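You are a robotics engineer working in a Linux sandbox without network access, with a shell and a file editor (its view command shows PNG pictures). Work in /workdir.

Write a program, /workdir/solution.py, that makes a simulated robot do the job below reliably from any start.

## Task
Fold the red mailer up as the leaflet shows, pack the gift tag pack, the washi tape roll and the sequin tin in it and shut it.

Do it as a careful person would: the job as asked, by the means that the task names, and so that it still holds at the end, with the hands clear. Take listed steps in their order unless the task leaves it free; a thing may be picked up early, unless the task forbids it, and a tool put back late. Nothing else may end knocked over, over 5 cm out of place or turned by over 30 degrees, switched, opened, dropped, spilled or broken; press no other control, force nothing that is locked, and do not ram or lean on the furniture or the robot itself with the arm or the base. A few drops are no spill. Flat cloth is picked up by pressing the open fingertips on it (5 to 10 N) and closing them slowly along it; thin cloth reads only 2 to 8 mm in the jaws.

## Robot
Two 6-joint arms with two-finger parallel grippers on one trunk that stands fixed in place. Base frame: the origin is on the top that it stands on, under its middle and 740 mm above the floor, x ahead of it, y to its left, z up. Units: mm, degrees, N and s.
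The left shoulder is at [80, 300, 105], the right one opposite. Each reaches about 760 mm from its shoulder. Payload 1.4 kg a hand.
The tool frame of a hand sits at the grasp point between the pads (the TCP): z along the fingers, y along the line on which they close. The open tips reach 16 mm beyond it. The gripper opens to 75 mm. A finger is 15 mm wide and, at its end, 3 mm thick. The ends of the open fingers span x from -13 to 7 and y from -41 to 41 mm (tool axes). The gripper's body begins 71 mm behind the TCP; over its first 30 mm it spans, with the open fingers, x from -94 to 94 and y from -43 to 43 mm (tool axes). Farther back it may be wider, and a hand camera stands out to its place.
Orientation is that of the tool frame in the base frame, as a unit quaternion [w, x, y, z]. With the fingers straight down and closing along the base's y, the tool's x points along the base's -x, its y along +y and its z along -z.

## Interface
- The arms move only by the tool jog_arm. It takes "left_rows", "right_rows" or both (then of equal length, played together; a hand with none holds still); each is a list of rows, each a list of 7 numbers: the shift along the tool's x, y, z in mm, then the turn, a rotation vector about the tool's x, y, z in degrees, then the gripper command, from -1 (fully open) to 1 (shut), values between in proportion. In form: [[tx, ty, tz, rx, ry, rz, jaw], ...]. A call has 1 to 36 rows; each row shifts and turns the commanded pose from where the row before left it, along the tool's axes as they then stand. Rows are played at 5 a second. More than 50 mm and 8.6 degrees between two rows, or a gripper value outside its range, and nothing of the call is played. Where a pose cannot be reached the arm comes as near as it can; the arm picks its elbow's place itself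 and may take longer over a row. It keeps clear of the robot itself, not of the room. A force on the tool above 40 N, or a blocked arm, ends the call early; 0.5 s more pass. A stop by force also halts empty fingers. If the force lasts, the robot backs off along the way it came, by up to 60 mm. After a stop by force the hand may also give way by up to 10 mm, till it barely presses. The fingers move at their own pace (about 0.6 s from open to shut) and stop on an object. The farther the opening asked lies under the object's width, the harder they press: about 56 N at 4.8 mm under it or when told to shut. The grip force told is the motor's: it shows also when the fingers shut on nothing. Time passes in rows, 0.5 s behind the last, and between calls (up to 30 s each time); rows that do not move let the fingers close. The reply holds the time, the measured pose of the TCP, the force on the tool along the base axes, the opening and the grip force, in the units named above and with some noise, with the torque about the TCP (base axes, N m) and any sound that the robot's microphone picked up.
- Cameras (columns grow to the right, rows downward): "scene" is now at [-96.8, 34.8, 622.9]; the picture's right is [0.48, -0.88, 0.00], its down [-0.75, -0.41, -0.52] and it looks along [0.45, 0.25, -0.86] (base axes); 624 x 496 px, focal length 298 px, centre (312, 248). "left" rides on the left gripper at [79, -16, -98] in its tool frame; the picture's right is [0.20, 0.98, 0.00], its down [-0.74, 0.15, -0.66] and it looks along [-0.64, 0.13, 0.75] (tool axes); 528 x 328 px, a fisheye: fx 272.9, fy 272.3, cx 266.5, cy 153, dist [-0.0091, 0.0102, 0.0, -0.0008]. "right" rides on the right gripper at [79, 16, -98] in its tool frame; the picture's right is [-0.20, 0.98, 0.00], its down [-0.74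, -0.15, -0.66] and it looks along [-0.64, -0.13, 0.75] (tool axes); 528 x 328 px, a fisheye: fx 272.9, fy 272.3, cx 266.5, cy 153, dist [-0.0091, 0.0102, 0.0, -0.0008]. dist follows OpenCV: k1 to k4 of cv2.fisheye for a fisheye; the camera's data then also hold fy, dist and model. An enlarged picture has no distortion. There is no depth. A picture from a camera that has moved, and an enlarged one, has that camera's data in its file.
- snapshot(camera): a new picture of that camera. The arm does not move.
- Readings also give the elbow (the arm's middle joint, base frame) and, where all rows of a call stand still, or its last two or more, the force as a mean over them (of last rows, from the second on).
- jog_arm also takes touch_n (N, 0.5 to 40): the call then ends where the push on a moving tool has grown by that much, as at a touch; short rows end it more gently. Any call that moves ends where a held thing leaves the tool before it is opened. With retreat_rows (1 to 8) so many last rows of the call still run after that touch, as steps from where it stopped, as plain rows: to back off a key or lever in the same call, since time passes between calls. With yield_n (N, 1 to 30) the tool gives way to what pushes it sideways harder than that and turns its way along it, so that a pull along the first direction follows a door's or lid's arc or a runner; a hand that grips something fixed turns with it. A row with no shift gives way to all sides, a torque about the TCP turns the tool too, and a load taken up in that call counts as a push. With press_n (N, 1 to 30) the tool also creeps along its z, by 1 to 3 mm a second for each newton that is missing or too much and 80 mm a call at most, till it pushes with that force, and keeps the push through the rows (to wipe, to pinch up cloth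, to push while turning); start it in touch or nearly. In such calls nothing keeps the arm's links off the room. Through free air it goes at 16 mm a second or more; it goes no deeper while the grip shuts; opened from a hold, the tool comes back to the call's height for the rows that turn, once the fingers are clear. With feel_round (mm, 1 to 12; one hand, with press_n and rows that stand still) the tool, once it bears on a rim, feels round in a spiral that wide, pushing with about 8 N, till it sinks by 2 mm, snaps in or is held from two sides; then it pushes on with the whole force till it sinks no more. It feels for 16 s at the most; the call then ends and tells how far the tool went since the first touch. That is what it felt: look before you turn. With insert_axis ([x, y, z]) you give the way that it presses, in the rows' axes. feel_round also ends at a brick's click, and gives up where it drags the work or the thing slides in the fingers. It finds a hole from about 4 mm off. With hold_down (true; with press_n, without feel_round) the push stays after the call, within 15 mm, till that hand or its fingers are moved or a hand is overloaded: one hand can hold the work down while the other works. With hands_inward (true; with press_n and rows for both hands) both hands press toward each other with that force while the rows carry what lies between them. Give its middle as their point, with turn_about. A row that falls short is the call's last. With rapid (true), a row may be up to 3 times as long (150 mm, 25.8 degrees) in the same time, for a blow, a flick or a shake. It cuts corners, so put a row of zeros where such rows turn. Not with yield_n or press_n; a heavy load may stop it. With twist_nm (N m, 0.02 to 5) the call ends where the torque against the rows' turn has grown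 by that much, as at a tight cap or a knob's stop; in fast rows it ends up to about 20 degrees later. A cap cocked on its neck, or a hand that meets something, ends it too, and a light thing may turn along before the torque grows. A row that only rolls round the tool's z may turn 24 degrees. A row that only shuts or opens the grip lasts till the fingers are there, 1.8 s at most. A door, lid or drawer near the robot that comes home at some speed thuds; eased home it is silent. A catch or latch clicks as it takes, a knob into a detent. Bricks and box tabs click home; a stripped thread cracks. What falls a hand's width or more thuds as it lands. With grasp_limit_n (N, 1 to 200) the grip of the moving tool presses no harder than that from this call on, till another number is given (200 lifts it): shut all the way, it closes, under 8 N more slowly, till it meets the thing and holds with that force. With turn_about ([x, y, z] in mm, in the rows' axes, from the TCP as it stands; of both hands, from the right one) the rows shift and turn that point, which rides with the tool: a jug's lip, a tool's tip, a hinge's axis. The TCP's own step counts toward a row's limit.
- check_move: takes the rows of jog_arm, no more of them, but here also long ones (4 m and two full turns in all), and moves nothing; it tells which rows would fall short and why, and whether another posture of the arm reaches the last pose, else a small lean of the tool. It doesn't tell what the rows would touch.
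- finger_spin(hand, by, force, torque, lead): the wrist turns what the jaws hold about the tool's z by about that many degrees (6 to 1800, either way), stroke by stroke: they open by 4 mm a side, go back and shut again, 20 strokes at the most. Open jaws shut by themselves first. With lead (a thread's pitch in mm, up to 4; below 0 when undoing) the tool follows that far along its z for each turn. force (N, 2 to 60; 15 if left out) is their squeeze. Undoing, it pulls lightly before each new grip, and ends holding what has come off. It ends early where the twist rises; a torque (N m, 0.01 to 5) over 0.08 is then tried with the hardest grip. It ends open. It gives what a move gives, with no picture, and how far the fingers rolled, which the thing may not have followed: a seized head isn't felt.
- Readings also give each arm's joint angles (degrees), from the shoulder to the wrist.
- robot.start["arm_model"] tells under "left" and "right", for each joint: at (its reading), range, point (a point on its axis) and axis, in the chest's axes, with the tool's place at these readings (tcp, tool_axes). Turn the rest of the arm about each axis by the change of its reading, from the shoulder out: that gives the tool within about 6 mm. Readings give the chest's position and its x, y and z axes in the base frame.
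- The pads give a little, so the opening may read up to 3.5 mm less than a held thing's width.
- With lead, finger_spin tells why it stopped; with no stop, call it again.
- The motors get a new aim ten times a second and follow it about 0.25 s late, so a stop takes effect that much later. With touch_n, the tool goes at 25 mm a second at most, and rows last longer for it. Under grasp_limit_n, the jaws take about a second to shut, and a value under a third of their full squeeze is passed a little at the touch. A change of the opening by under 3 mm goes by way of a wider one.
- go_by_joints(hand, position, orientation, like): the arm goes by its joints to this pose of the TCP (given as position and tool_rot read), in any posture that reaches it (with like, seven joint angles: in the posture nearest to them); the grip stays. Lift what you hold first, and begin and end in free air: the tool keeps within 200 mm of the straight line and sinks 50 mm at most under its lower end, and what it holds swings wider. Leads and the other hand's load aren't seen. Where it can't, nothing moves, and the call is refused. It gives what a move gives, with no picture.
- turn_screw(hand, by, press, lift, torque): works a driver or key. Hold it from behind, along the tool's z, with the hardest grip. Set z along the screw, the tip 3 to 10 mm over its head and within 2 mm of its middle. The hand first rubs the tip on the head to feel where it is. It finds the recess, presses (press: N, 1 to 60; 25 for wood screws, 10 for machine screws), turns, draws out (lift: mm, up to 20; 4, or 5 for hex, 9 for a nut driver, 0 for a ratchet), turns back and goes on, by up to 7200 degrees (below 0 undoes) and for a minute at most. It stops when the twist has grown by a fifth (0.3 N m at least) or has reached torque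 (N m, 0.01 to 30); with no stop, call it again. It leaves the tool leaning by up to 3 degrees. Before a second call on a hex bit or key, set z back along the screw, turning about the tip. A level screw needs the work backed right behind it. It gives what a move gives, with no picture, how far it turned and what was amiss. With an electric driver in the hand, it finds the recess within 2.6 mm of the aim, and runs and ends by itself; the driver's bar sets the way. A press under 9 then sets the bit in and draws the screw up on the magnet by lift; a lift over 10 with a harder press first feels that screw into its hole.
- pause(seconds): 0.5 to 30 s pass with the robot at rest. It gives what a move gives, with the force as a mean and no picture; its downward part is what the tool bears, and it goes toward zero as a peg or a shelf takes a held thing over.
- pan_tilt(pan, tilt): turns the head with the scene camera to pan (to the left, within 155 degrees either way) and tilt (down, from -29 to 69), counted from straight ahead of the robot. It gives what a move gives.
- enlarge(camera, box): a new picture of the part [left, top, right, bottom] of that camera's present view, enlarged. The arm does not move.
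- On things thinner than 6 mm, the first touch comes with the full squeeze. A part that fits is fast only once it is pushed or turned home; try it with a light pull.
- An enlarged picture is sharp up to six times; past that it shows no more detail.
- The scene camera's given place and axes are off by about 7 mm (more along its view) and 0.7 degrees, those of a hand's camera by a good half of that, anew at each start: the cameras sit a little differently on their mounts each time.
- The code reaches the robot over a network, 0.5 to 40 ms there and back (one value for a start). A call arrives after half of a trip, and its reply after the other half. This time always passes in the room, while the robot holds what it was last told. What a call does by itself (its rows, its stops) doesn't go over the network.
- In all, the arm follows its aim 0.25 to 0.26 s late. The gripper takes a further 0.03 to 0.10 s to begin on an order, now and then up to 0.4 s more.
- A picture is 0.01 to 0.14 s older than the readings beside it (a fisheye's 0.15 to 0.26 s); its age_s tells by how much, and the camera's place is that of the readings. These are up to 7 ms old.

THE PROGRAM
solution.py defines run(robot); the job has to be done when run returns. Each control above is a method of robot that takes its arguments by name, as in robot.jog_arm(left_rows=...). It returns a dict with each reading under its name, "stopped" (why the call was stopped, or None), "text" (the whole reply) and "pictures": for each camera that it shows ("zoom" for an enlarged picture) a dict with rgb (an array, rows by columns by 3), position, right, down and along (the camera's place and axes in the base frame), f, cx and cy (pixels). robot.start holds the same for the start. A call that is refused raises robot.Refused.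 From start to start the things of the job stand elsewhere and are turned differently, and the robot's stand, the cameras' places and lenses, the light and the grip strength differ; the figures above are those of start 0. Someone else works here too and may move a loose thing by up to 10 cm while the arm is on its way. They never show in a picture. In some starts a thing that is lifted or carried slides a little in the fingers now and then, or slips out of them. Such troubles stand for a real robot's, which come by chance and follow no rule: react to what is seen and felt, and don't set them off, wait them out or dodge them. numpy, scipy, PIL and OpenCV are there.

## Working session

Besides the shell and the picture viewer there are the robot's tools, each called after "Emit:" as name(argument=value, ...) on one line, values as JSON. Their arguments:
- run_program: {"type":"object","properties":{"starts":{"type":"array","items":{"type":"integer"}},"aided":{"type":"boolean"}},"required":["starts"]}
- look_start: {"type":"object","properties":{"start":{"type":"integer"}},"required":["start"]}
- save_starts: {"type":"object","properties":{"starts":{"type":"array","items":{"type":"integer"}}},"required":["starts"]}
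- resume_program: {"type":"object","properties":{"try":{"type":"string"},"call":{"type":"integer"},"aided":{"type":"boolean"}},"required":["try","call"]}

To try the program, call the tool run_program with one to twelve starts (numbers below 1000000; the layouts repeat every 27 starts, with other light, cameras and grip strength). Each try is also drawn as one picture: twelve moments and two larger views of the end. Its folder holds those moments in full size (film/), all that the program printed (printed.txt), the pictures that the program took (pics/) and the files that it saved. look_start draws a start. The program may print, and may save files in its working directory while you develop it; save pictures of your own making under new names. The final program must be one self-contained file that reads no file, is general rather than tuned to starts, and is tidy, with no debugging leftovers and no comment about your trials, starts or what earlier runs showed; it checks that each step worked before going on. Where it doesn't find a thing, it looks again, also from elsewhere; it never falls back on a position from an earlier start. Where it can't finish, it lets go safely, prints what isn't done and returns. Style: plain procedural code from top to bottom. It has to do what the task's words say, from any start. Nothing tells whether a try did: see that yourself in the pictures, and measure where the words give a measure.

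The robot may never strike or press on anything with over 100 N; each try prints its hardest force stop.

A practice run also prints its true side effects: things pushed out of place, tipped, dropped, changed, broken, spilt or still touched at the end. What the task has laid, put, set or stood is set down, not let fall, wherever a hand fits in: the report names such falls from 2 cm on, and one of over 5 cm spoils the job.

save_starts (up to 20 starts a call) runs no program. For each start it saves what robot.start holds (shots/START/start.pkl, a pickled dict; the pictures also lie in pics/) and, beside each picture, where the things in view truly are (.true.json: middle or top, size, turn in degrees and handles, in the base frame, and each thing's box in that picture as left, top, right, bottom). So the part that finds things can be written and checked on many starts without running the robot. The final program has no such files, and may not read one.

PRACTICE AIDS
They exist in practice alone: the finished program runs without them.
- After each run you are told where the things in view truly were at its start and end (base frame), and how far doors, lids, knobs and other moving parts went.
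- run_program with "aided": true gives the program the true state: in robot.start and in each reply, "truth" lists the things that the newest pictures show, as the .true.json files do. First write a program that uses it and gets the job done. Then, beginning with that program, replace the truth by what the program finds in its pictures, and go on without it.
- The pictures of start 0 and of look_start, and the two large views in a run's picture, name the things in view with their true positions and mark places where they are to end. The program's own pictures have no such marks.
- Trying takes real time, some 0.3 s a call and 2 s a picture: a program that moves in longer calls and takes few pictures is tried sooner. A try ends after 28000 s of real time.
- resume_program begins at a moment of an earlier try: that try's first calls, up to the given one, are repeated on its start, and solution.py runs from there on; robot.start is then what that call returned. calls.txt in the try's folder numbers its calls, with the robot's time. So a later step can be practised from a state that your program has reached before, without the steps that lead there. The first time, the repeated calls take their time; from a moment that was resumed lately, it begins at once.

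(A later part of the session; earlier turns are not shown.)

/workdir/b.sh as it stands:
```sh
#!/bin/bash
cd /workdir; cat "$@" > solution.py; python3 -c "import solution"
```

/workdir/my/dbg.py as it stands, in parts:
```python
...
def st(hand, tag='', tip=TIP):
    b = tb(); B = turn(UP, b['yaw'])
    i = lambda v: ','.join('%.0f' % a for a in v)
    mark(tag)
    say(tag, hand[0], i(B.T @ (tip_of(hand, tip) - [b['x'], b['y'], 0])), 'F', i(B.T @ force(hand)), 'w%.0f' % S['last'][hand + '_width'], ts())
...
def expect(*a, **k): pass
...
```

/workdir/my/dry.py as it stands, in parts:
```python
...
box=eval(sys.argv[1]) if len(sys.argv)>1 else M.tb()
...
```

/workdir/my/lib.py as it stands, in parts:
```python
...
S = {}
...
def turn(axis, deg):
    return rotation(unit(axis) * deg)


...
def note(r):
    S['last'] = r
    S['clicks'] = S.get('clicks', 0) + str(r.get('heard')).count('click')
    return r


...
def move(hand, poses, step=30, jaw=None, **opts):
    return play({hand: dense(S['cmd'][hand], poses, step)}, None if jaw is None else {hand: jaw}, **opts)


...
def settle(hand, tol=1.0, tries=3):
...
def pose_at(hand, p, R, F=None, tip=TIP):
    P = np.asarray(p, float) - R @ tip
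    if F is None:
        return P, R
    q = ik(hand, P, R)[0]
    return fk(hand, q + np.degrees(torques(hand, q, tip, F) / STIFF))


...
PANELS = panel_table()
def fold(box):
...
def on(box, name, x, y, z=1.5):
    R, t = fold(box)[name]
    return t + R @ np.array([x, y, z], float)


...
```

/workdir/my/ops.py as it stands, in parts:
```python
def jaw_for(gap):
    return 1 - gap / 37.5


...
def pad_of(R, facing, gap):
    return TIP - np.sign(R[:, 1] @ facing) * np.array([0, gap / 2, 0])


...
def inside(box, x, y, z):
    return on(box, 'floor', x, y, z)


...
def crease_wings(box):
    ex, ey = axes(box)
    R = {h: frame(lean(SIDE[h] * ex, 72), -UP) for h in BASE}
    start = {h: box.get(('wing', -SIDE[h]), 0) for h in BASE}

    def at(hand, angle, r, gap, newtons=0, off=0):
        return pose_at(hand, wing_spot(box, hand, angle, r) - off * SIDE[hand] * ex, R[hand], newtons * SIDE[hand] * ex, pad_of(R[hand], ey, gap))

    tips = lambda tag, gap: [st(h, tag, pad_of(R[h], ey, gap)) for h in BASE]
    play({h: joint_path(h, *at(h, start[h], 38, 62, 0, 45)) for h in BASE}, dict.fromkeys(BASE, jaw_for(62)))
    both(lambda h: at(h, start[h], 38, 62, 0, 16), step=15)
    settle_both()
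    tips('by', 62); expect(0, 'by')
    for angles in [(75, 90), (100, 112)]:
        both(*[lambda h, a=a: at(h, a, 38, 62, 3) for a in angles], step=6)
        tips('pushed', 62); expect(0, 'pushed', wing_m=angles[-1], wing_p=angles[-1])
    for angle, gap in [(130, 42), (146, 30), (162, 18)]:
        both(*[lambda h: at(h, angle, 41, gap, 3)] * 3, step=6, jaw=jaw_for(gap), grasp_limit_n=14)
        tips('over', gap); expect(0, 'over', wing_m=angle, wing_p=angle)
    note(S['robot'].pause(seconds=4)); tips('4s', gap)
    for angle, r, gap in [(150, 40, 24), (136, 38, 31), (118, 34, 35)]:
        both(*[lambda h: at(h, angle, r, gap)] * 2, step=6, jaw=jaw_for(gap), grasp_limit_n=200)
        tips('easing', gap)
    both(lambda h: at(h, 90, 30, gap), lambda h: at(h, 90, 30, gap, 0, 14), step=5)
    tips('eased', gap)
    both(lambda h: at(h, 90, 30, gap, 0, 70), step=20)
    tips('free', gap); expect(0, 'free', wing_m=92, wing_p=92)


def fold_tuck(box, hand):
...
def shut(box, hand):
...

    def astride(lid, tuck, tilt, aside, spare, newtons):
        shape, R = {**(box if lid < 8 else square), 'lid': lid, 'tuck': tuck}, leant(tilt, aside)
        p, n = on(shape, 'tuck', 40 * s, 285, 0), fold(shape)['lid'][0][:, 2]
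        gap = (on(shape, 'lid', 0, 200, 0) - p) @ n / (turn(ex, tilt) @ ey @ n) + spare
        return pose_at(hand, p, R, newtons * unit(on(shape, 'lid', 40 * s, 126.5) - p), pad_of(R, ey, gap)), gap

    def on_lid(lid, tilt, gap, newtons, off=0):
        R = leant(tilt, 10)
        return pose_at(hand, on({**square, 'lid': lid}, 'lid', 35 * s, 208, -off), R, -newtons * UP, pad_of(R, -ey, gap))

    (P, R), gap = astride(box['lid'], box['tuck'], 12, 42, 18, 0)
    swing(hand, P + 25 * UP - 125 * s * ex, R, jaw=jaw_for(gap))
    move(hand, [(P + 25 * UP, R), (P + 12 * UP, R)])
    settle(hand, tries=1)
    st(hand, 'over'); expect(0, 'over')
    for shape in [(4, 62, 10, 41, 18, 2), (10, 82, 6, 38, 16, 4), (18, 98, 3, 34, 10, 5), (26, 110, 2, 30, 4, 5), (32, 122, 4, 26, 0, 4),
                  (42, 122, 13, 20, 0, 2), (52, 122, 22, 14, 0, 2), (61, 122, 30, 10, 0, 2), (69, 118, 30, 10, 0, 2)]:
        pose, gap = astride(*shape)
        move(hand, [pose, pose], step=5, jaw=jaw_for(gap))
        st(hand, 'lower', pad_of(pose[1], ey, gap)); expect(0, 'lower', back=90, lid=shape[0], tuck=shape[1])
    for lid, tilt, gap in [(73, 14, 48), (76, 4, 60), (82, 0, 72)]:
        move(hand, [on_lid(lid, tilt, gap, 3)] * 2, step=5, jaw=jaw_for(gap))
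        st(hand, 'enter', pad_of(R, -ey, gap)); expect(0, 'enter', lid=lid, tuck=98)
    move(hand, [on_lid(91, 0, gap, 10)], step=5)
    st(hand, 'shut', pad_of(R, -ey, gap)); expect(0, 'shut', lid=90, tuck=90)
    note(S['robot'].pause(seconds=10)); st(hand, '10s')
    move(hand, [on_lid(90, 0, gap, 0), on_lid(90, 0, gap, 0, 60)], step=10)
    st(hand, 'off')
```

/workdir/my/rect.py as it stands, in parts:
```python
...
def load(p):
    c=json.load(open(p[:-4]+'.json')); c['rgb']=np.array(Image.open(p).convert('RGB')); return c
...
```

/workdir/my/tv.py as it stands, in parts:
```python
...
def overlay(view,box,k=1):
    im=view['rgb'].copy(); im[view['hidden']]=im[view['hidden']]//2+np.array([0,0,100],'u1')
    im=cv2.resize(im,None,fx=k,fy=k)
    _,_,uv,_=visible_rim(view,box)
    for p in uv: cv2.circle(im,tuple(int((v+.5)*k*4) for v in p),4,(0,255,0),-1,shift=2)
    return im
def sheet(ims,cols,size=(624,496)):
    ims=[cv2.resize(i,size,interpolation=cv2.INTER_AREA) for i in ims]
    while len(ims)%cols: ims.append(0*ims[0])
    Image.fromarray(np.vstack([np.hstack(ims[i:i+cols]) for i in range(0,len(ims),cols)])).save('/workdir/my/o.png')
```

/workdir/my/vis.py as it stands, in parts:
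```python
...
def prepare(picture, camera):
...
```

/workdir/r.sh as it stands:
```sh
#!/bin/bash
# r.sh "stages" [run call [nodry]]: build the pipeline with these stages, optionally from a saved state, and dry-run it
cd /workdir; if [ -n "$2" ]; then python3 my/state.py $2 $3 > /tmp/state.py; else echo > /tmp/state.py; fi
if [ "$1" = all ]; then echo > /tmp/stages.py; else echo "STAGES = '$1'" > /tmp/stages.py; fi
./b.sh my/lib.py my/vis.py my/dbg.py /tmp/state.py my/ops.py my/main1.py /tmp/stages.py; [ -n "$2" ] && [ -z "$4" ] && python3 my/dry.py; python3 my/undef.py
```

```bash
cd /workdir; python3 - <<'E'
s=open('my/ops.py').read()
old=s[s.index("    def astride(lid, tuck, tilt, aside, spare, newtons):"):s.index("    def on_lid(")]
s=s.replace(old,"""    def astride(lid, tuck, tilt, aside, widest):
        shape, R = {**(box if lid < 8 else square), 'lid': lid, 'tuck': tuck}, leant(tilt, aside)
        p, n = on(shape, 'tuck', 40 * s, 289 if tuck < 100 else 284, -2), fold(shape)['lid'][0][:, 2]
        gap = min(widest, (on(shape, 'lid', 0, 200, 0) - p) @ n / (turn(ex, tilt) @ ey @ n))
        return pose_at(hand, p, R, fold(shape)['tuck'][0][:, 2], pad_of(R, ey, widest if tuck < 100 else gap)), widest if tuck < 100 else gap

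""")
s=s.replace("astride(box['lid'], box['tuck'], 12, 42, 18, 0)","astride(box['lid'], box['tuck'], 12, 42, 60)")
old=s[s.index("    for shape in [(4, 62, 10, 41, 18, 2)"):s.index("    for lid, tilt, gap in [(73, 14, 48)")]
s=s.replace(old,"""    for shape in [(10, 66, 10, 38, 60), (24, 70, 8, 32, 60), (38, 72, 10, 26, 60), (38, 95, 10, 24, 52), (38, 122, 10, 22, 60),
                  (50, 124, 21, 14, 60), (61, 124, 30, 10, 60), (69, 118, 30, 10, 60)]:
        pose, gap = astride(*shape)
        move(hand, [pose, pose], step=5, jaw=jaw_for(gap))
        if shape[0] in (24, 50):
            settle(hand, tries=1)
        st(hand, 'lower', pad_of(pose[1], ey, gap)); expect(0, 'lower', back=90, lid=shape[0], tuck=shape[1])
""")
open('my/ops.py','w').write(s)
E
./r.sh "wings close" 069_start22 378 | cut -c1-130 | tail -15
```

```text
behind | l q=[  0 -15 114  65   0   0] sl=23 |  | r q=[ 16  24 110  48  63 -42] sl=25 | fing+1/back -1, fing+1/lid 10, fing+1/wing
over | l q=[-47  17  64  67 -30  56] sl=21 | fing-1/tuck 7 | r q=[ 16  24 110  48  63 -42] sl=25 | fing+1/back -1, fing+1/lid 10, 
lower | l q=[-51  11  76  62 -26  53] sl=26 | fing-1/tuck -1 | r q=[ 16  24 110  48  63 -42] sl=25 | fing+1/back -1, fing+1/lid 10
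lower | l q=[-56   9  82  62 -20  49] sl=26 | fing-1/tuck -1 | r q=[ 16  24 110  48  63 -42] sl=25 | fing+1/back -1, fing+1/lid 10
lower | l q=[-62   6  90  58 -12  46] sl=30 | fing+1/lid 10, fing-1/tuck -1 | r q=[ 16  24 110  48  63 -42] sl=25 | fing+1/back -1
lower | l q=[-62   8  91  57 -10  46] sl=31 | fing+1/lid 0, fing-1/tuck -0 | r q=[ 16  24 110  48  63 -42] sl=25 | fing+1/back -1,
lower | l q=[-62  11  89  57  -9  46] sl=31 | fing+1/lid -1, fing-1/tuck 1 | r q=[ 16  24 110  48  63 -42] sl=25 | fing+1/back -1,
lower | l q=[-70   8  98  49   7  42] sl=39 | fing+1/lid -1, fing-1/tuck 1 | r q=[ 16  24 110  48  63 -42] sl=25 | fing+1/back -1,
lower | l q=[-76   7 107  41  19  39] sl=47 | fing+1/lid -0, fing-1/tuck 1 | r q=[ 16  24 110  48  63 -42] sl=25 | fing+1/back -1,
lower | l q=[-76   7 110  38  19  39] sl=50 | fing+1/lid -1, fing-1/front 10, fing-1/tuck 1 | r q=[ 16  24 110  48  63 -42] sl=25 
enter | l q=[-71  12  98  54   5  39] sl=34 | fing+1/lid -1, fing-1/front 12, fing-1/tuck 4 | r q=[ 16  24 110  48  63 -42] sl=25 
enter | l q=[-68  17  90  63  -3  40] sl=25 | fing+1/lid -1 | r q=[ 16  24 110  48  63 -42] sl=25 | fing+1/back -1, fing+1/lid 10,
enter | l q=[-67  19  89  65  -7  40] sl=23 | fing+1/lid -1 | r q=[ 16  24 110  48  63 -42] sl=25 | fing+1/back -1, fing+1/lid 10,
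shut | l q=[-67  19  92  62  -7  40] sl=26 | fing+1/lid -1 | r q=[ 16  24 110  48  63 -42] sl=25 | fing+1/back -1, fing+1/lid 10, 
calls 65 rows 464
```

Emit:
resume_program(try="069_start22", call=378, aided=true)

```text
start 22: the program ran to its end; ended at 838 s after 88 calls; force stops 0; side effects: none; picture: runs/076_start22/film.png
truly, at the start (base frame, mm): red mailer middle [305.0, 182.0, 2.0], turned 116.0 degrees; gift tag pack middle [425.0, 554.0, 14.0], turned -115.0 degrees; red mailer inside top [302.0, 180.0, 3.0], turned 116.0 degrees; washi tape roll middle [345.0, 596.0, 14.0], turned -118.0 degrees; sequin tin middle [265.0, 638.0, 14.0], turned -118.0 degrees; red mailer right inner wall middle [216.0, 363.0, 2.0], turned to 0.0 degrees (shut 90.0, open 0.0); small kit board middle [345.0, 596.0, 3.0], turned -118.0 degrees; red mailer right wall top middle [231.0, 332.0, 2.0], turned to 0.0 degrees (shut 90.0, open 0.0); red mailer right outer wall middle [247.0, 300.0, 2.0], turned to 0.0 degrees (shut 90.0, open 0.0); red mailer right front ear middle [334.0, 333.0, 2.0], turned to -0.0 degrees (shut 90.0, open 0.0); red mailer left inner wall middle [395.0, 1.0, 2.0], turned to 0.0 degrees (shut 90.0, open 0.0); red mailer right back ear middle [168.0, 251.0, 2.0], turned to 0.0 degrees (shut 90.0, open 0.0); red mailer left wall top middle [379.0, 33.0, 2.0], turned to 0.0 degrees (shut 90.0, open 0.0); red mailer left back ear middle [277.0, 31.0, 2.0], turned to 0.0 degrees (shut 90.0, open 0.0); mailer leaflet middle [-141.0, 314.0, 133.0], turned 86.0 degrees; red mailer right lid wing middle [88.0, 199.0, 2.0], turned to 0.0 degrees (shut 90.0, open 0.0)
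truly, at the end (base frame, mm): red mailer middle [262.0, -8.0, 2.0], turned -112.0 degrees; red mailer inside top [265.0, -10.0, 3.0], turned -112.0 degrees; washi tape roll middle [270.0, -27.0, 11.0], turned -180.0 degrees; red mailer right wall top middle [225.0, -96.0, 67.0], turned to 81.7 degrees (shut 90.0, open 0.0); red mailer left front ear middle [264.0, 94.0, 35.0], turned to 89.8 degrees (shut 90.0, open 0.0); red mailer left wall top middle [298.0, 79.0, 67.0], turned to 85.6 degrees (shut 90.0, open 0.0); red mailer right outer wall middle [224.0, -99.0, 34.0], turned to 89.6 degrees (shut 90.0, open 0.0); red mailer right inner wall middle [227.0, -93.0, 36.0], turned to 97.6 degrees (shut 90.0, open 0.0); red mailer right lid wing middle [229.0, -88.0, 40.0], turned to 92.8 degrees (shut 90.0, open 0.0); red mailer left outer wall middle [299.0, 83.0, 34.0], turned to 89.6 degrees (shut 90.0, open 0.0); red mailer left inner wall middle [297.0, 76.0, 35.0], turned to 93.8 degrees (shut 90.0, open 0.0); red mailer left lid wing middle [295.0, 70.0, 40.0], turned to 93.5 degrees (shut 90.0, open 0.0); red mailer right front ear middle [191.0, -82.0, 35.0], turned to 89.5 degrees (shut 90.0, open 0.0); red mailer back wall middle [318.0, -32.0, 34.0], turned to 91.2 degrees (shut 90.0, open 0.0); red mailer lid middle [262.0, -9.0, 64.0], turned to 91.0 degrees (shut 90.0, open 0.0); red mailer front wall middle [202.0, 16.0, 34.0], turned to 84.0 degrees (shut 90.0, open 0.0)
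truly, parts that move: red mailer right inner wall turns from 90 (shut) to 0 (open) degrees: 0 at the start, 0 to 97.6 on the way, 97.6 at the end; red mailer right wall top turns from 90 (shut) to 0 (open) degrees: 0 at the start, 0 to 81.8 on the way, 81.7 at the end; red mailer right outer wall turns from 90 (shut) to 0 (open) degrees: 0 at the start, 0 to 89.6 on the way, 89.6 at the end; red mailer right front ear turns from 90 (shut) to 0 (open) degrees: -0 at the start, -0 to 89.5 on the way, 89.5 at the end; red mailer left inner wall turns from 90 (shut) to 0 (open) degrees: 0 at the start, 0 to 93.8 on the way, 93.8 at the end; red mailer right back ear turns from 90 (shut) to 0 (open) degrees: 0 at the start, 0 to 0 on the way, 0 at the end; red mailer left wall top turns from 90 (shut) to 0 (open) degrees: 0 at the start, 0 to 85.6 on the way, 85.6 at the end; red mailer left back ear turns from 90 (shut) to 0 (open) degrees: 0 at the start, 0 to 89.8 on the way, 89.6 at the end
```

```bash
cd /workdir; tail -n +46 runs/076_start22/lines.txt
```

```text
held r 46,-63,39 F -1,1,10 w3 (266,-14,251) F89 B84 T52 w+93 w-94
LOOK folded (265,-15,250) F89 B84 T52 w+93 w-94
behind r 47,70,36 F -1,3,0 w0 (263,-14,250) F89 B84 T52 w+93 w-94
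LOOK backed (263,-14,250) F89 B84 T52 w+93 w-94
over l 37,75,228 F -0,1,0 w60 (263,-14,249) F89 B84 T56 w+93 w-94
lower l 41,7,199 F 1,2,3 w60 (263,-14,249) F89 B85 L10 T79 w+93 w-94
lower l 40,-25,177 F -1,-0,2 w60 (263,-14,249) F89 B91 L14 T86 w+93 w-94
lower l 41,-49,151 F 1,2,3 w60 (263,-14,249) F89 B91 L28 T88 w+93 w-94
lower l 41,-45,143 F -0,0,3 w52 (262,-14,249) F89 B91 L32 T93 w+93 w-94
lower l 40,-37,133 F -1,-4,3 w41 (265,-16,249) F89 B91 L40 T103 w+93 w-94
STOP stopped in row 2 (left hand): the held thing left the tool; the commanded pose is now the measured one []
STOP stopped in row 1 (left hand): the held thing left the tool; the commanded pose is now the measured one []
lower l 40,-43,109 F -1,-2,3 w41 (268,-17,249) F89 B91 L50 T113 w+93 w-94
lower l 40,-47,88 F 1,-1,3 w41 (269,-18,249) F89 B91 L61 T117 w+93 w-94
lower l 41,-47,78 F 1,-1,3 w48 (269,-18,249) F89 B91 L62 T118 w+93 w-94
enter l 40,-12,94 F 1,-0,1 w48 (268,-15,249) F88 B91 L70 T102 w+93 w-94
enter l 39,-9,92 F -1,-1,1 w60 (268,-15,249) F84 B91 L71 T99 w+93 w-94
enter l 38,-9,82 F -1,1,2 w72 (268,-15,249) F84 B91 L79 T96 w+93 w-94
shut l 39,-11,66 F 2,2,12 w72 (262,-9,247) F84 B91 L91 T88 w+93 w-94
10s l 40,-47,66 F 1,2,12 w72 (262,-9,247) F84 B91 L91 T88 w+93 w-94
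off l 42,-46,127 F -2,-2,-1 w72 (262,-9,247) F84 B91 L91 T88 w+93 w-94
LOOK end (262,-9,247) F84 B91 L91 T88 w+93 w-94
```

```bash
cd /workdir; ls runs/076_start22/film | tail -4; ls runs/076_start22/pics | tail -3
```

```text
08_771s.png
09_815s.png
10_815s.png
11_838s.png
492_zoom.png
519_zoom.json
519_zoom.png
```

View /workdir/runs/076_start22/film.png

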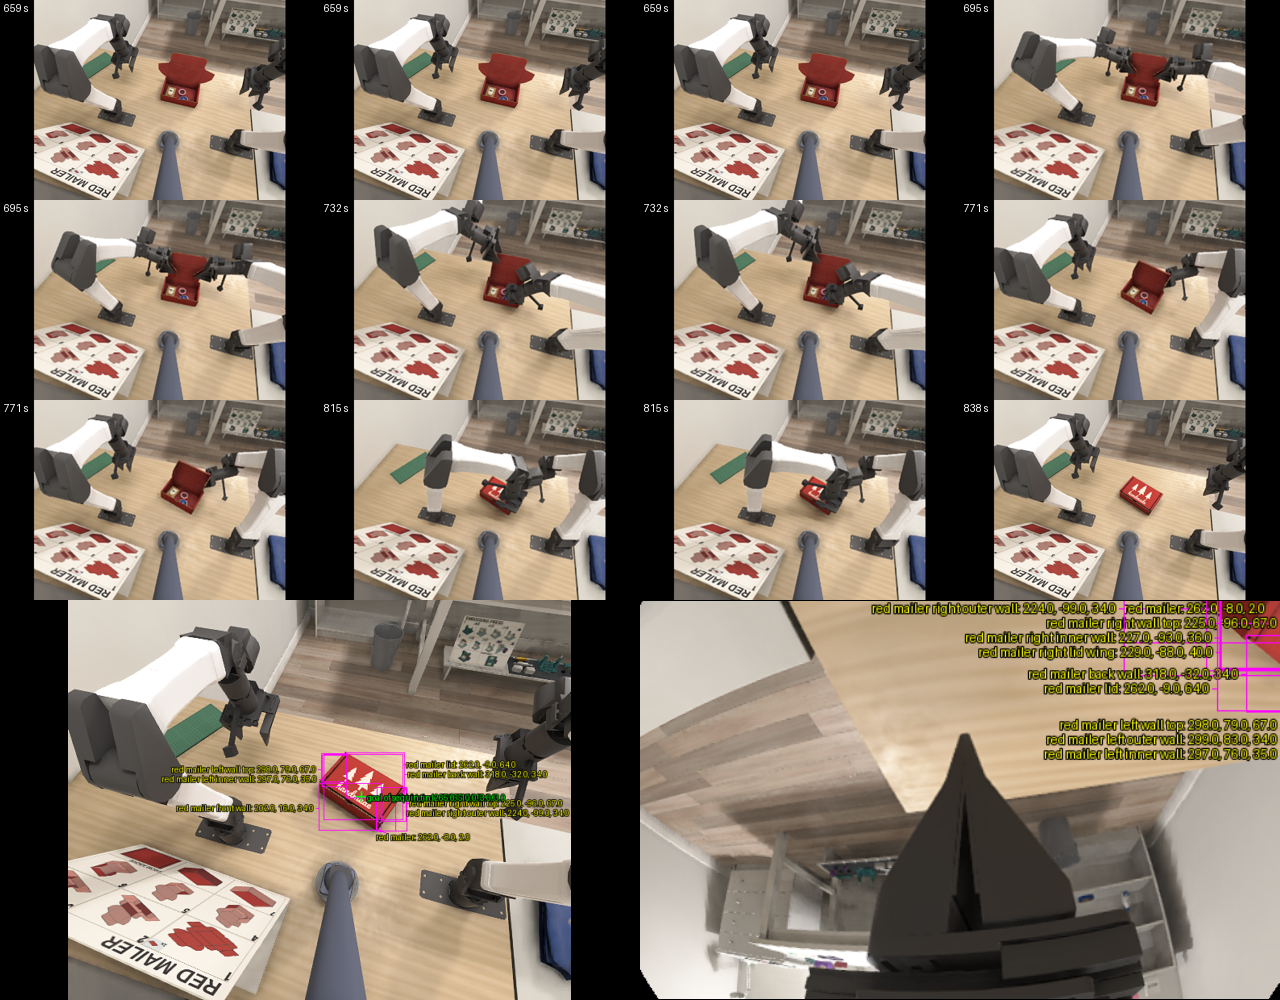

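```bash
cd /workdir; python3 - <<'E'
s=open('my/ops.py').read()
s=s.replace("(61, 124, 30, 10, 60), (69, 118, 30, 10, 60)]","(61, 124, 30, 10, 60)]")
s=s.replace("for lid, tilt, gap in [(73, 14, 48), (76, 4, 60), (82, 0, 72)]:","for lid, tilt, gap in [(70, 30, 40), (76, 18, 42), (80, 5, 58), (84, 0, 72)]:")
old=s[s.index("    note(S['robot'].pause(seconds=10)); st(hand, '10s')\n    move(hand, [on_lid(90"):]
s=s.replace(old,"""    note(S['robot'].pause(seconds=4))
    move(hand, [on_lid(90, 0, gap, 0), on_lid(90, 0, gap, 0, 25)], step=10)
    st(hand, 'off')
    at = lambda y, z, newtons=0: pose_at(hand, inside(square, 40 * s, y, z), leant(35, 10), newtons * ey)
    move(hand, [at(-88, 95)], jaw=1)
    move(hand, [at(-88, 48)], step=20)
    move(hand, [at(-62, 48, 2)] * 3, step=6)
    st(hand, 'squared'); expect(0, 'squared')
    move(hand, [at(-85, 48), at(-95, 125)], step=20)
""")
open('my/ops.py','w').write(s)
E
./r.sh "wings close" 069_start22 378 | cut -c1-170 | tail -8
cat my/tv.py; cat > /tmp/j.py <<'E'
import pickle,glob,numpy as np
for f in sorted(glob.glob('/workdir/runs/06[5-9]*/log.pkl')):
    L=pickle.load(open(f,'rb')); last={}
    for i,e in enumerate(L):
        for n,k in e['known'].items():
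            if n in('red mailer','gift tag pack','washi tape roll','sequin tin','small kit board'):
                c=np.array(k['centre'][:2])
                if n in last and np.linalg.norm(c-last[n])>25:
                    d=min(np.linalg.norm(np.array(e['r'][h+'_position'][:2])-last[n]) for h in('left','right'))
                    z=[round(e['r'][h+'_position'][2]) for h in('left','right')]; w=[round(e['r'][h+'_width']) for h in('left','right')]
                    if min(z)>45 and (n=='red mailer' or k['centre'][2]<16 and np.linalg.norm(c-last[n])<110): print(f[14:26],i,round(e['clock']),n,round(np.linalg.norm(c-last[n])),'hand',round(d),z,w,e.get('tags'))
                last[n]=c
E
python3 /tmp/j.py; python3 - <<'E'
import pickle,glob
for f in sorted(glob.glob('/workdir/runs/0[67]*/views.pkl')):
    V=pickle.load(open(f,'rb')); print(f[14:26],len(V),' '.join(v['tag'] for v in V if v['tag']!='cal'))
E
```

```text
lower | l q=[-76   7 107  41  19  39] sl=47 | fing+1/lid -0, fing-1/tuck 1 | r q=[ 16  24 110  48  63 -42] sl=25 | fing+1/back -1, fing+1/lid 10, fing+1/wing+1 12, fing-1
enter | l q=[-77   6 110  38  19  38] sl=50 | fing+1/lid -1, fing-1/tuck -1 | r q=[ 16  24 110  48  63 -42] sl=25 | fing+1/back -1, fing+1/lid 10, fing+1/wing+1 12, fing-
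enter | l q=[-72  10 102  49   8  39] sl=39 | fing+1/lid -1, fing-1/front 6, fing-1/lid 7, fing-1/tuck -1 | r q=[ 16  24 110  48  63 -42] sl=25 | fing+1/back -1, fing+1/l
enter | l q=[-68  16  92  61  -3  40] sl=27 | fing+1/lid -1 | r q=[ 16  24 110  48  63 -42] sl=25 | fing+1/back -1, fing+1/lid 10, fing+1/wing+1 12, fing-1/back -1 | self
enter | l q=[-67  19  90  64  -7  40] sl=24 | fing+1/lid -1 | r q=[ 16  24 110  48  63 -42] sl=25 | fing+1/back -1, fing+1/lid 10, fing+1/wing+1 12, fing-1/back -1 | self
shut | l q=[-67  19  92  62  -7  40] sl=26 | fing+1/lid -1 | r q=[ 16  24 110  48  63 -42] sl=25 | fing+1/back -1, fing+1/lid 10, fing+1/wing+1 12, fing-1/back -1 | self 
squared | l q=[-84   5 122  27  26  33] sl=53 | fing+1/front -1, fing+1/lid 7, fing+1/tuck -0, fing-1/front -1, fing-1/tuck 2 | r q=[ 16  24 110  48  63 -42] sl=25 | fing
calls 69 rows 471
import sys,json,glob,time
exec(open('/workdir/my/lib.py').read()); exec(open('/workdir/my/vis.py').read())
from PIL import Image
class Rb: pass
def overlay(view,box,k=1):
    im=view['rgb'].copy(); im[view['hidden']]=im[view['hidden']]//2+np.array([0,0,100],'u1')
    im=cv2.resize(im,None,fx=k,fy=k)
    _,_,uv,_=visible_rim(view,box)
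    for p in uv: cv2.circle(im,tuple(int((v+.5)*k*4) for v in p),4,(0,255,0),-1,shift=2)
    return im
def sheet(ims,cols,size=(624,496)):
    ims=[cv2.resize(i,size,interpolation=cv2.INTER_AREA) for i in ims]
    while len(ims)%cols: ims.append(0*ims[0])
    Image.fromarray(np.vstack([np.hstack(ims[i:i+cols]) for i in range(0,len(ims),cols)])).save('/workdir/my/o.png')
065_start1/l 62 156 red mailer 87 hand 154 [54, 131] [2, 75] None
065_start11/ 93 245 red mailer 101 hand 151 [59, 140] [3, 75] None
065_start4/l 59 150 red mailer 26 hand 85 [132, 55] [74, 16] None
065_start4/l 61 154 red mailer 140 hand 209 [132, 71] [74, 2] None
068_start1/l 53 264 red mailer 30 hand 53 [60, 123] [2, 0] None
068_start1/l 65 288 red mailer 50 hand 78 [56, 124] [2, 0] None
068_start1/l 222 590 washi tape roll 60 hand 7 [50, 131] [75, 40] None
069_start2/l 62 156 red mailer 131 hand 193 [128, 60] [75, 3] None
069_start2/l 133 289 red mailer 51 hand 76 [130, 58] [0, 2] None
069_start2/l 398 798 red mailer 97 hand 48 [169, 126] [0, 0] None
069_start2/l 398 798 gift tag pack 101 hand 58 [169, 126] [0, 0] None
069_start2/l 398 798 washi tape roll 103 hand 46 [169, 126] [0, 0] None
069_start2/l 398 798 sequin tin 87 hand 39 [169, 126] [0, 0] None
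069_start2/l 411 830 red mailer 94 hand 209 [130, 160] [0, 0] None
069_start2/l 411 830 gift tag pack 60 hand 181 [130, 160] [0, 0] None
069_start2/l 411 830 washi tape roll 99 hand 203 [130, 160] [0, 0] None
069_start22/ 67 165 red mailer 26 hand 82 [52, 130] [18, 75] None
069_start22/ 69 171 red mailer 99 hand 165 [68, 130] [3, 75] None
069_start22/ 128 277 red mailer 30 hand 43 [50, 128] [3, 0] None
069_start22/ 140 303 red mailer 51 hand 73 [56, 130] [2, 0] None
069_start22/ 356 718 red mailer 31 hand 93 [131, 55] [40, 3] None
069_start22/ 356 718 gift tag pack 30 hand 140 [131, 55] [40, 3] None
069_start22/ 356 718 washi tape roll 32 hand 93 [131, 55] [40, 3] None
069_start22/ 356 718 sequin tin 32 hand 53 [131, 55] [40, 3] None
069_start22/ 391 792 red mailer 64 hand 64 [148, 138] [0, 0] None
069_start22/ 391 792 gift tag pack 63 hand 65 [148, 138] [0, 0] None
069_start22/ 391 792 washi tape roll 67 hand 76 [148, 138] [0, 0] None
069_start22/ 391 792 sequin tin 58 hand 56 [148, 138] [0, 0] None
069_start22/ 392 793 red mailer 64 hand 75 [148, 129] [0, 0] None
069_start22/ 392 793 gift tag pack 64 hand 107 [148, 129] [0, 0] None
069_start22/ 392 793 washi tape roll 65 hand 74 [148, 129] [0, 0] None
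069_start22/ 392 793 sequin tin 60 hand 30 [148, 129] [0, 0] None
069_start22/ 406 826 red mailer 224 hand 170 [131, 129] [0, 0] None
069_start3/l 60 149 red mailer 25 hand 73 [130, 56] [75, 17] None
069_start3/l 62 155 red mailer 133 hand 180 [130, 71] [75, 3] None
069_start3/l 121 264 red mailer 26 hand 56 [130, 57] [0, 2] None
069_start3/l 133 288 red mailer 54 hand 84 [131, 58] [0, 3] None
069_start5/l 73 183 red mailer 145 hand 209 [135, 55] [75, 3] None
069_start5/l 132 293 red mailer 30 hand 57 [132, 55] [0, 2] None
069_start5/l 144 318 red mailer 54 hand 76 [134, 55] [0, 2] None
069_start5/l 346 701 red mailer 30 hand 92 [58, 132] [2, 40] None
069_start5/l 346 701 gift tag pack 31 hand 56 [58, 132] [2, 40] None
069_start5/l 346 701 washi tape roll 30 hand 116 [58, 132] [2, 40] None
069_start5/l 346 701 sequin tin 30 hand 110 [58, 132] [2, 40] None
069_start5/l 371 750 red mailer 33 hand 108 [136, 54] [40, 2] None
069_start5/l 371 750 gift tag pack 32 hand 154 [136, 54] [40, 2] None
069_start5/l 371 750 washi tape roll 32 hand 107 [136, 54] [40, 2] None
069_start5/l 371 750 sequin tin 35 hand 68 [136, 54] [40, 2] None
069_start9/l 72 178 red mailer 139 hand 214 [135, 65] [75, 8] None
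069_start9/l 165 352 red mailer 54 hand 82 [130, 58] [0, 2] None
069_start9/l 387 779 red mailer 35 hand 97 [134, 57] [40, 2] None
069_start9/l 387 779 gift tag pack 36 hand 143 [134, 57] [40, 2] None
069_start9/l 387 779 washi tape roll 35 hand 101 [134, 57] [40, 2] None
069_start9/l 387 779 sequin tin 37 hand 58 [134, 57] [40, 2] None
069_start9/l 423 855 red mailer 60 hand 44 [144, 128] [0, 0] None
069_start9/l 423 855 gift tag pack 58 hand 86 [144, 128] [0, 0] None
069_start9/l 423 855 washi tape roll 62 hand 22 [144, 128] [0, 0] None
069_start9/l 423 855 sequin tin 54 hand 52 [144, 128] [0, 0] None
069_start9/l 437 887 red mailer 91 hand 219 [133, 132] [0, 0] None
069_start9/l 437 887 gift tag pack 109 hand 174 [133, 132] [0, 0] None
069_start9/l 437 887 washi tape roll 85 hand 225 [133, 132] [0, 0] None
069_start9/l 437 887 sequin tin 97 hand 262 [133, 132] [0, 0] None
064_start1/v 16 setback
064_start11/ 16 setback
064_start2/v 21 front sideways tuck lifted tuck lifted back setback
064_start4/v 16 setback
065_start1/v 21 flipped sideways flipped flipped flipped setback
065_start11/ 23 flipped flipped flipped sideways flipped flipped flipped setback
065_start4/v 21 flipped sideways flipped flipped flipped setback
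066_start1/v 3 flipped holding setback
067_start1/v 3 flipped holding setback
068_start1/v 26 flipped holding back turning bench held ear ears squared bench held ear ears squared erected items hover picked placed hover picked placed hover picked placed packed
069_start2/v 53 flipped sideways flipped holding back turning bench held ear ears squared bench held ear ears squared erected items hover picked placed hover picked placed hover picked placed packed packed held wing1 held wing2 creased lowered tucked in end
069_start22/ 53 flipped sideways flipped holding back turning bench held ear ears squared bench held ear ears squared erected items hover picked placed hover picked placed hover picked placed packed packed held wing1 held wing2 creased lowered tucked in end
069_start3/v 36 flipped sideways flipped holding back turning bench held ear ears squared bench held ear ears squared erected items hover picked setback
069_start5/v 54 flipped flipped sideways flipped holding back turning bench held ear ears squared bench held ear ears squared erected items hover picked placed hover picked placed hover picked placed packed packed held wing1 held wing2 creased lowered tucked in end
069_start9/v 56 flipped flipped sideways flipped flipped flipped holding back turning bench held ear ears squared bench held ear ears squared erected items hover picked placed hover picked placed hover picked placed packed packed held wing1 held wing2 creased lowered tucked in end
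070_start22/ 3 packed bent setback
071_start22/ 10 packed bent creased held tucked folded backed lowered entered end
072_start22/ 10 packed bent creased held tucked folded backed lowered entered end
073_start22/ 7 packed bent creased held tucked folded end
074_start22/ 8 packed bent creased held tucked folded backed end
075_start22/ 8 packed bent creased held tucked folded backed end
076_start22/ 8 packed bent creased held tucked folded backed end
```

```bash
cd /workdir; cat > my/tk.py <<'E'
import sys,pickle,glob,time
exec(open('/workdir/my/tv.py').read())
def say(*a): pass
def load(pattern,tags=None):
    for f in sorted(glob.glob(f'/workdir/runs/{pattern}/views.pkl')):
        for v in pickle.load(open(f,'rb')):
            if (tags is None and v['tag'] not in('cal','items','hover')) or (tags and v['tag'] in tags): v['run']=f.split('/')[-2]; yield v
def view_of(v):
    S.update(last=v['last'],error=v['error']); return prepare(v['picture'],v['camera'])
E
python3 - <<'E'
exec(open('/workdir/my/tk.py').read())
ims=[]
for v in list(load('069_start5'))[1:]+list(load('076*'))[1:]:
    if len(ims)>=18 and v['run'][:3]=='069': continue
    w=view_of(v); im=overlay(w,v['truth']); cv2.putText(im,v['tag'],(10,40),0,1.4,(255,255,0),3); ims.append(im)
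sheet(ims,5,(390,310))
E
```

```text
(no output)
```

View /workdir/my/o.png

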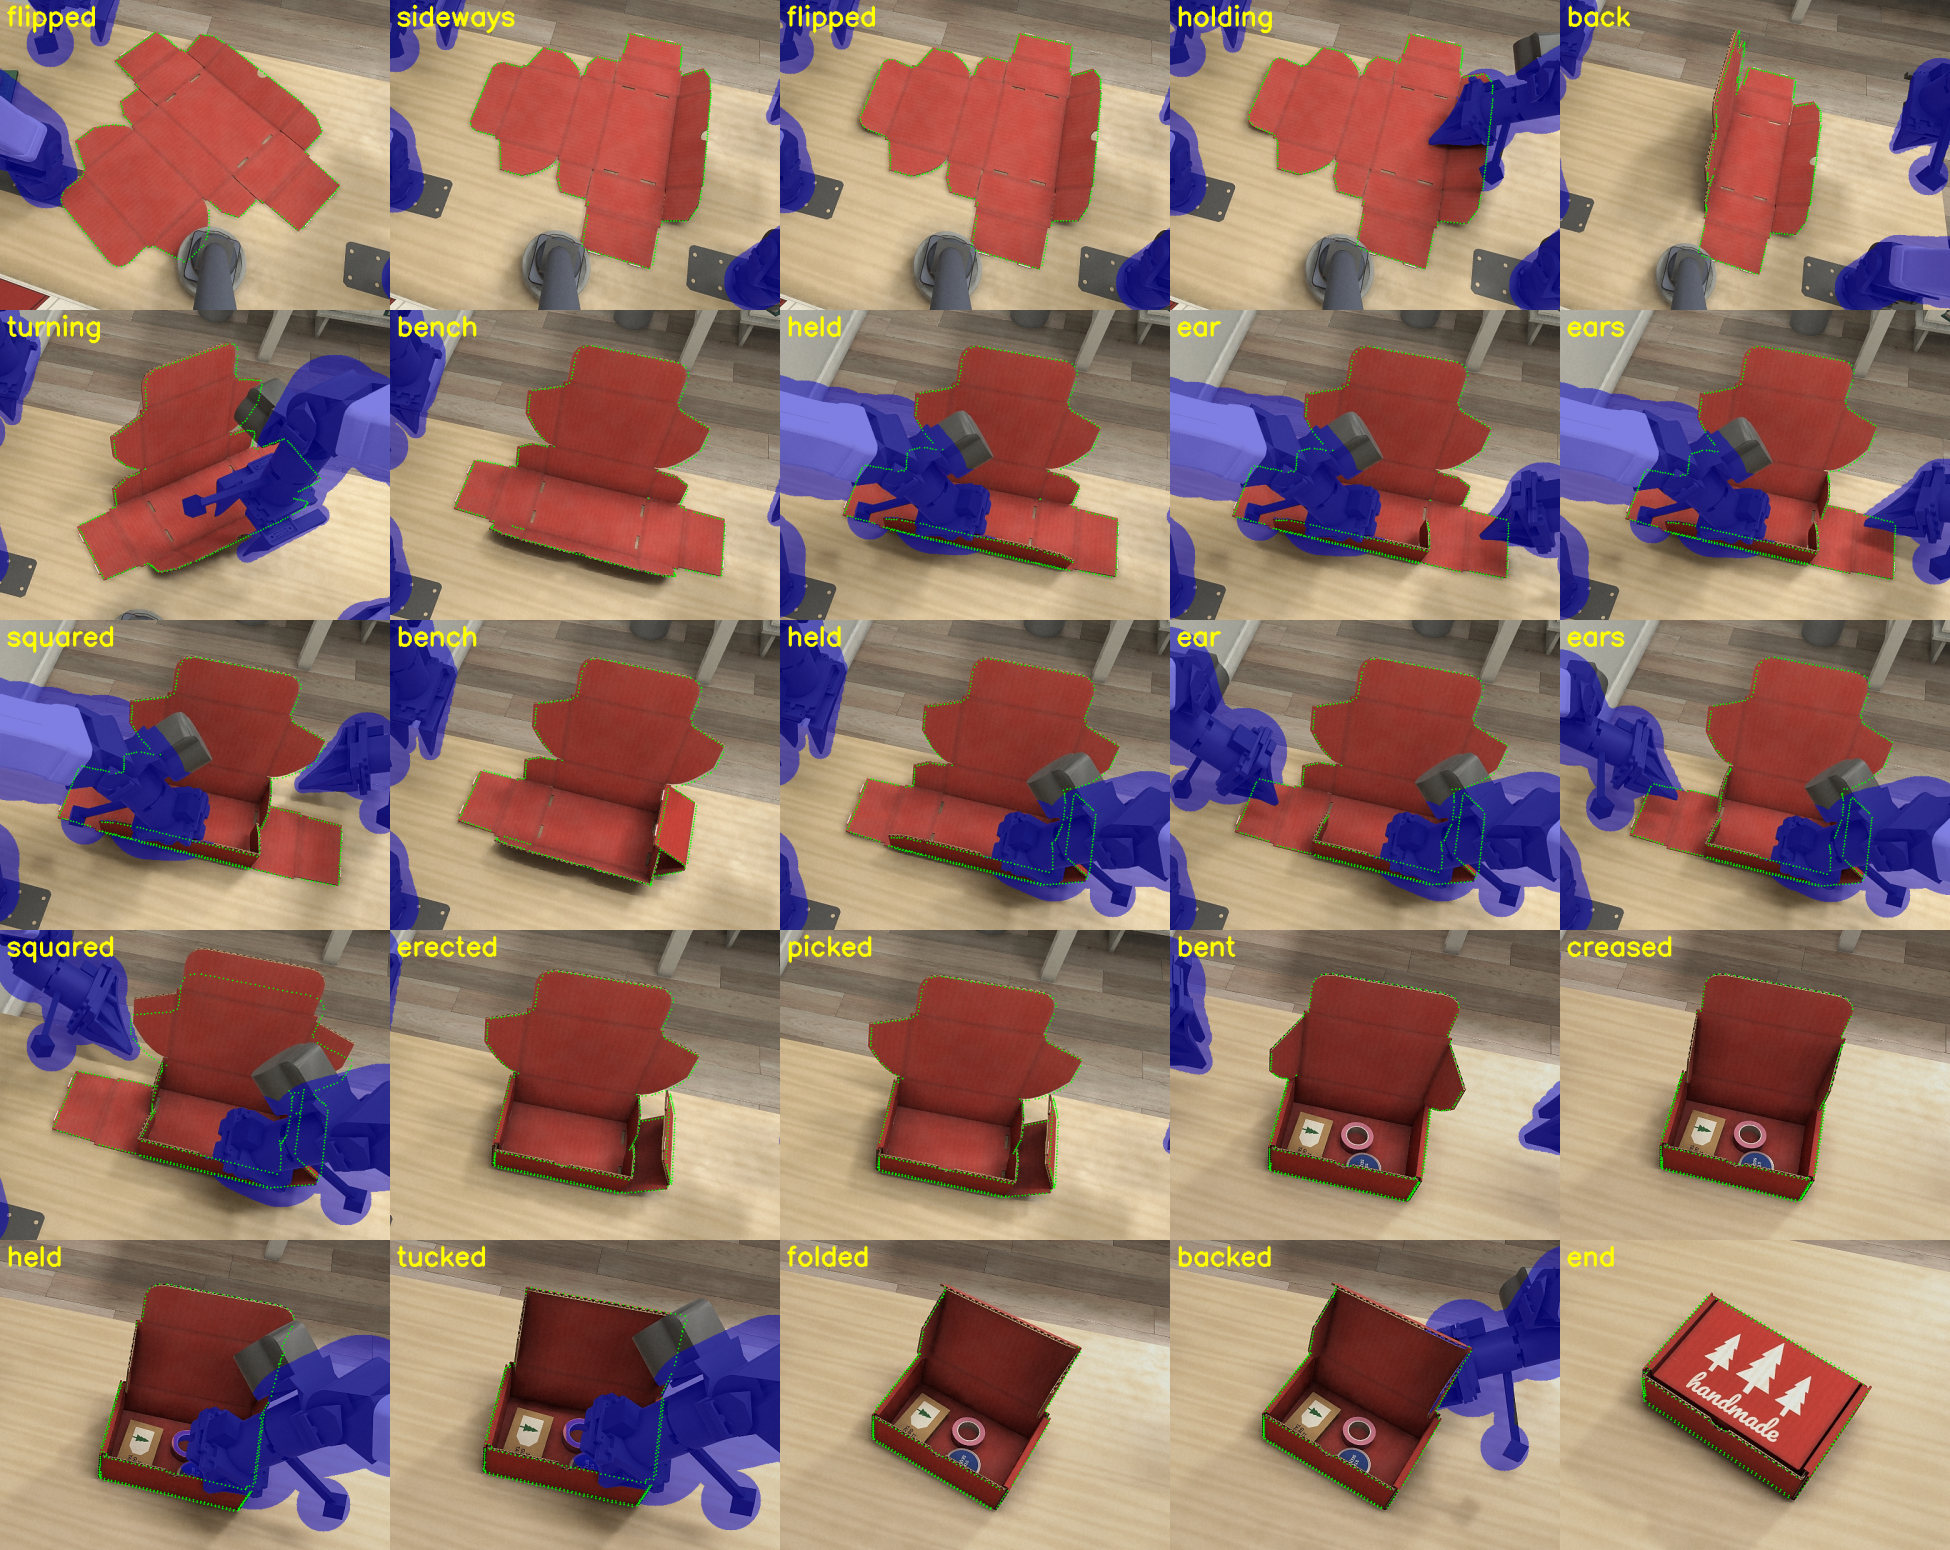

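```bash
cd /workdir; python3 - <<'E'
exec(open('/workdir/my/tk.py').read())
import collections
D=collections.defaultdict(list)
short=lambda k: k[0].upper() if isinstance(k,str) else ''.join(w[0] for w in k[0].split())+'+-'[k[1]<0]
for pat in ('068*','069*','07[2-6]*'):
  seen=collections.Counter()
  for v in load(pat):
    t=v['tag']; seen[v['run'],t]+=1
    if t in('bench','held','ear','ears','squared'): t+=str(seen[v['run'],t])+('b' if v['run'][:2]=='07' else '')
    D[t].append(v['truth'])
for t,L in D.items():
    if t in('wing1','wing2','in','lowered','entered','held3','held4','setback','end'): continue
    out=[]
    for k in ['x','y','yaw',*PANELS]:
        a=np.array([b.get(k,0) for b in L])
        if abs(a).max()>3 and not (isinstance(k,tuple) and k[0] in('top','inner')): out.append(f"{k if k in('x','y','yaw') else short(k)} {a.min():.0f}..{a.max():.0f}")
    print(t,len(L),' '.join(out))
E
```

```text
flipped 15 x 224..268 y -94..92 yaw -1..180 F 0..49 T 0..18
holding 6 x 262..270 y -82..80 yaw -2..181 F 34..38 T 13..18
back 6 x 261..269 y -81..78 yaw -3..181 F 33..38 B 81..83 be+ -7..-1 be- -7..-1
turning 6 x 279..285 y -58..53 yaw 227..312 F 43..49 B 74..76 be+ -7..-1 be- -7..-1
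bench1 6 x 278..283 yaw 269..270 F 45..49 B 74..75 be+ -7..-1 be- -7..-1
held1 6 x 272..274 y 2..6 yaw 270..272 F 82..83 B 73..74 be+ -7..-1 be- -7..-1
ear1 6 x 272..274 y 2..6 yaw 269..272 F 82..83 B 73..74 fe+ 95..99 be+ -7..-1 be- -7..-1
ears1 6 x 272..273 y 2..6 yaw 269..272 F 82..83 B 65..67 fe+ 95..99 be+ 81..90 be- -7..-1
squared1 6 x 270..273 y 3..6 yaw 269..271 F 82..83 B 82..83 fe+ 95..99 be+ 81..90 be- -7..-1
bench2 6 x 269..290 y 3..8 yaw 268..269 F 52..84 B 78..86 fe+ 90..90 be+ 81..90 o+ 50..90 be- -7..-1
held2 6 x 269..274 y -5..7 yaw 270..270 F 82..84 B 75..86 fe+ 90..97 be+ 81..90 o+ 40..90 be- -7..-1
ear2 6 x 270..274 y -5..7 yaw 270..270 F 82..84 B 75..86 fe+ 90..97 be+ 81..90 o+ 40..90 fe- 96..98 be- -6..-1
ears2 6 x 270..274 y -5..7 yaw 270..270 F 82..84 B 62..86 fe+ 90..97 be+ 81..90 o+ 40..90 fe- 96..98 be- 83..92
squared2 6 x 268..273 y -4..8 yaw 270..271 F 82..84 B 91..92 fe+ 90..97 be+ 81..90 o+ 40..90 fe- 96..98 be- 83..92
erected 6 x 270..290 y -12..-1 yaw 269..274 F 54..90 B 80..91 fe+ 82..97 be+ 81..90 o+ 40..90 fe- 89..90 be- 83..90 o- 50..90
picked 16 x 270..290 y -16..-1 yaw 269..274 F 52..90 B 80..91 fe+ 82..97 be+ 81..90 o+ 40..90 fe- 89..96 be- 83..90 o- 46..90
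placed 15 x 271..281 y -16..-3 yaw 269..274 F 52..90 B 80..91 fe+ 82..97 be+ 81..90 o+ 40..90 fe- 90..96 be- 86..90 o- 46..90
packed 14 x 271..281 y -16..-3 yaw 269..274 F 52..90 B 80..91 fe+ 82..97 be+ 81..90 o+ 40..90 fe- 90..96 be- 86..90 o- 51..90
sideways 5 x 262..268 y -93..95 yaw -1..180 F 37..49
creased 9 x 273..284 y -21..-0 yaw 268..285 F 21..91 B 83..90 T -2..54 fe+ 78..97 be+ 83..90 w+ -1..94 o+ 36..90 fe- 83..90 be- 86..90 w- 1..94 o- 42..90
tucked 9 x 223..291 y -18..116 yaw 270..299 F 38..91 B 84..91 L 1..66 T 10..63 fe+ 78..96 be+ 85..90 w+ -6..94 o+ 25..90 fe- 83..90 be- 87..90 w- -18..94 o- 42..90
bent 5 x 282..283 y -5..-5 yaw 269..270 F 90..90 B 90..90 fe+ 90..90 be+ 90..90 w+ 59..60 o+ 90..90 fe- 90..90 be- 90..90 w- 57..58 o- 90..90
held1b 5 x 284..286 y -19..-15 yaw 269..270 F 89..90 B 90..90 fe+ 90..90 be+ 90..90 w+ 92..94 o+ 90..90 fe- 90..90 be- 90..90 w- 92..94 o- 90..90
folded 5 x 264..274 y -15..-5 yaw 244..268 F 89..90 B 84..84 T 52..53 fe+ 90..90 be+ 90..90 w+ 92..94 o+ 90..90 fe- 90..90 be- 90..90 w- 92..94 o- 90..90
backed 4 x 263..265 y -14..-6 yaw 239..250 F 89..90 B 84..84 T 52..53 fe+ 90..90 be+ 90..90 w+ 92..94 o+ 90..90 fe- 90..90 be- 90..90 w- 92..94 o- 90..90
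```

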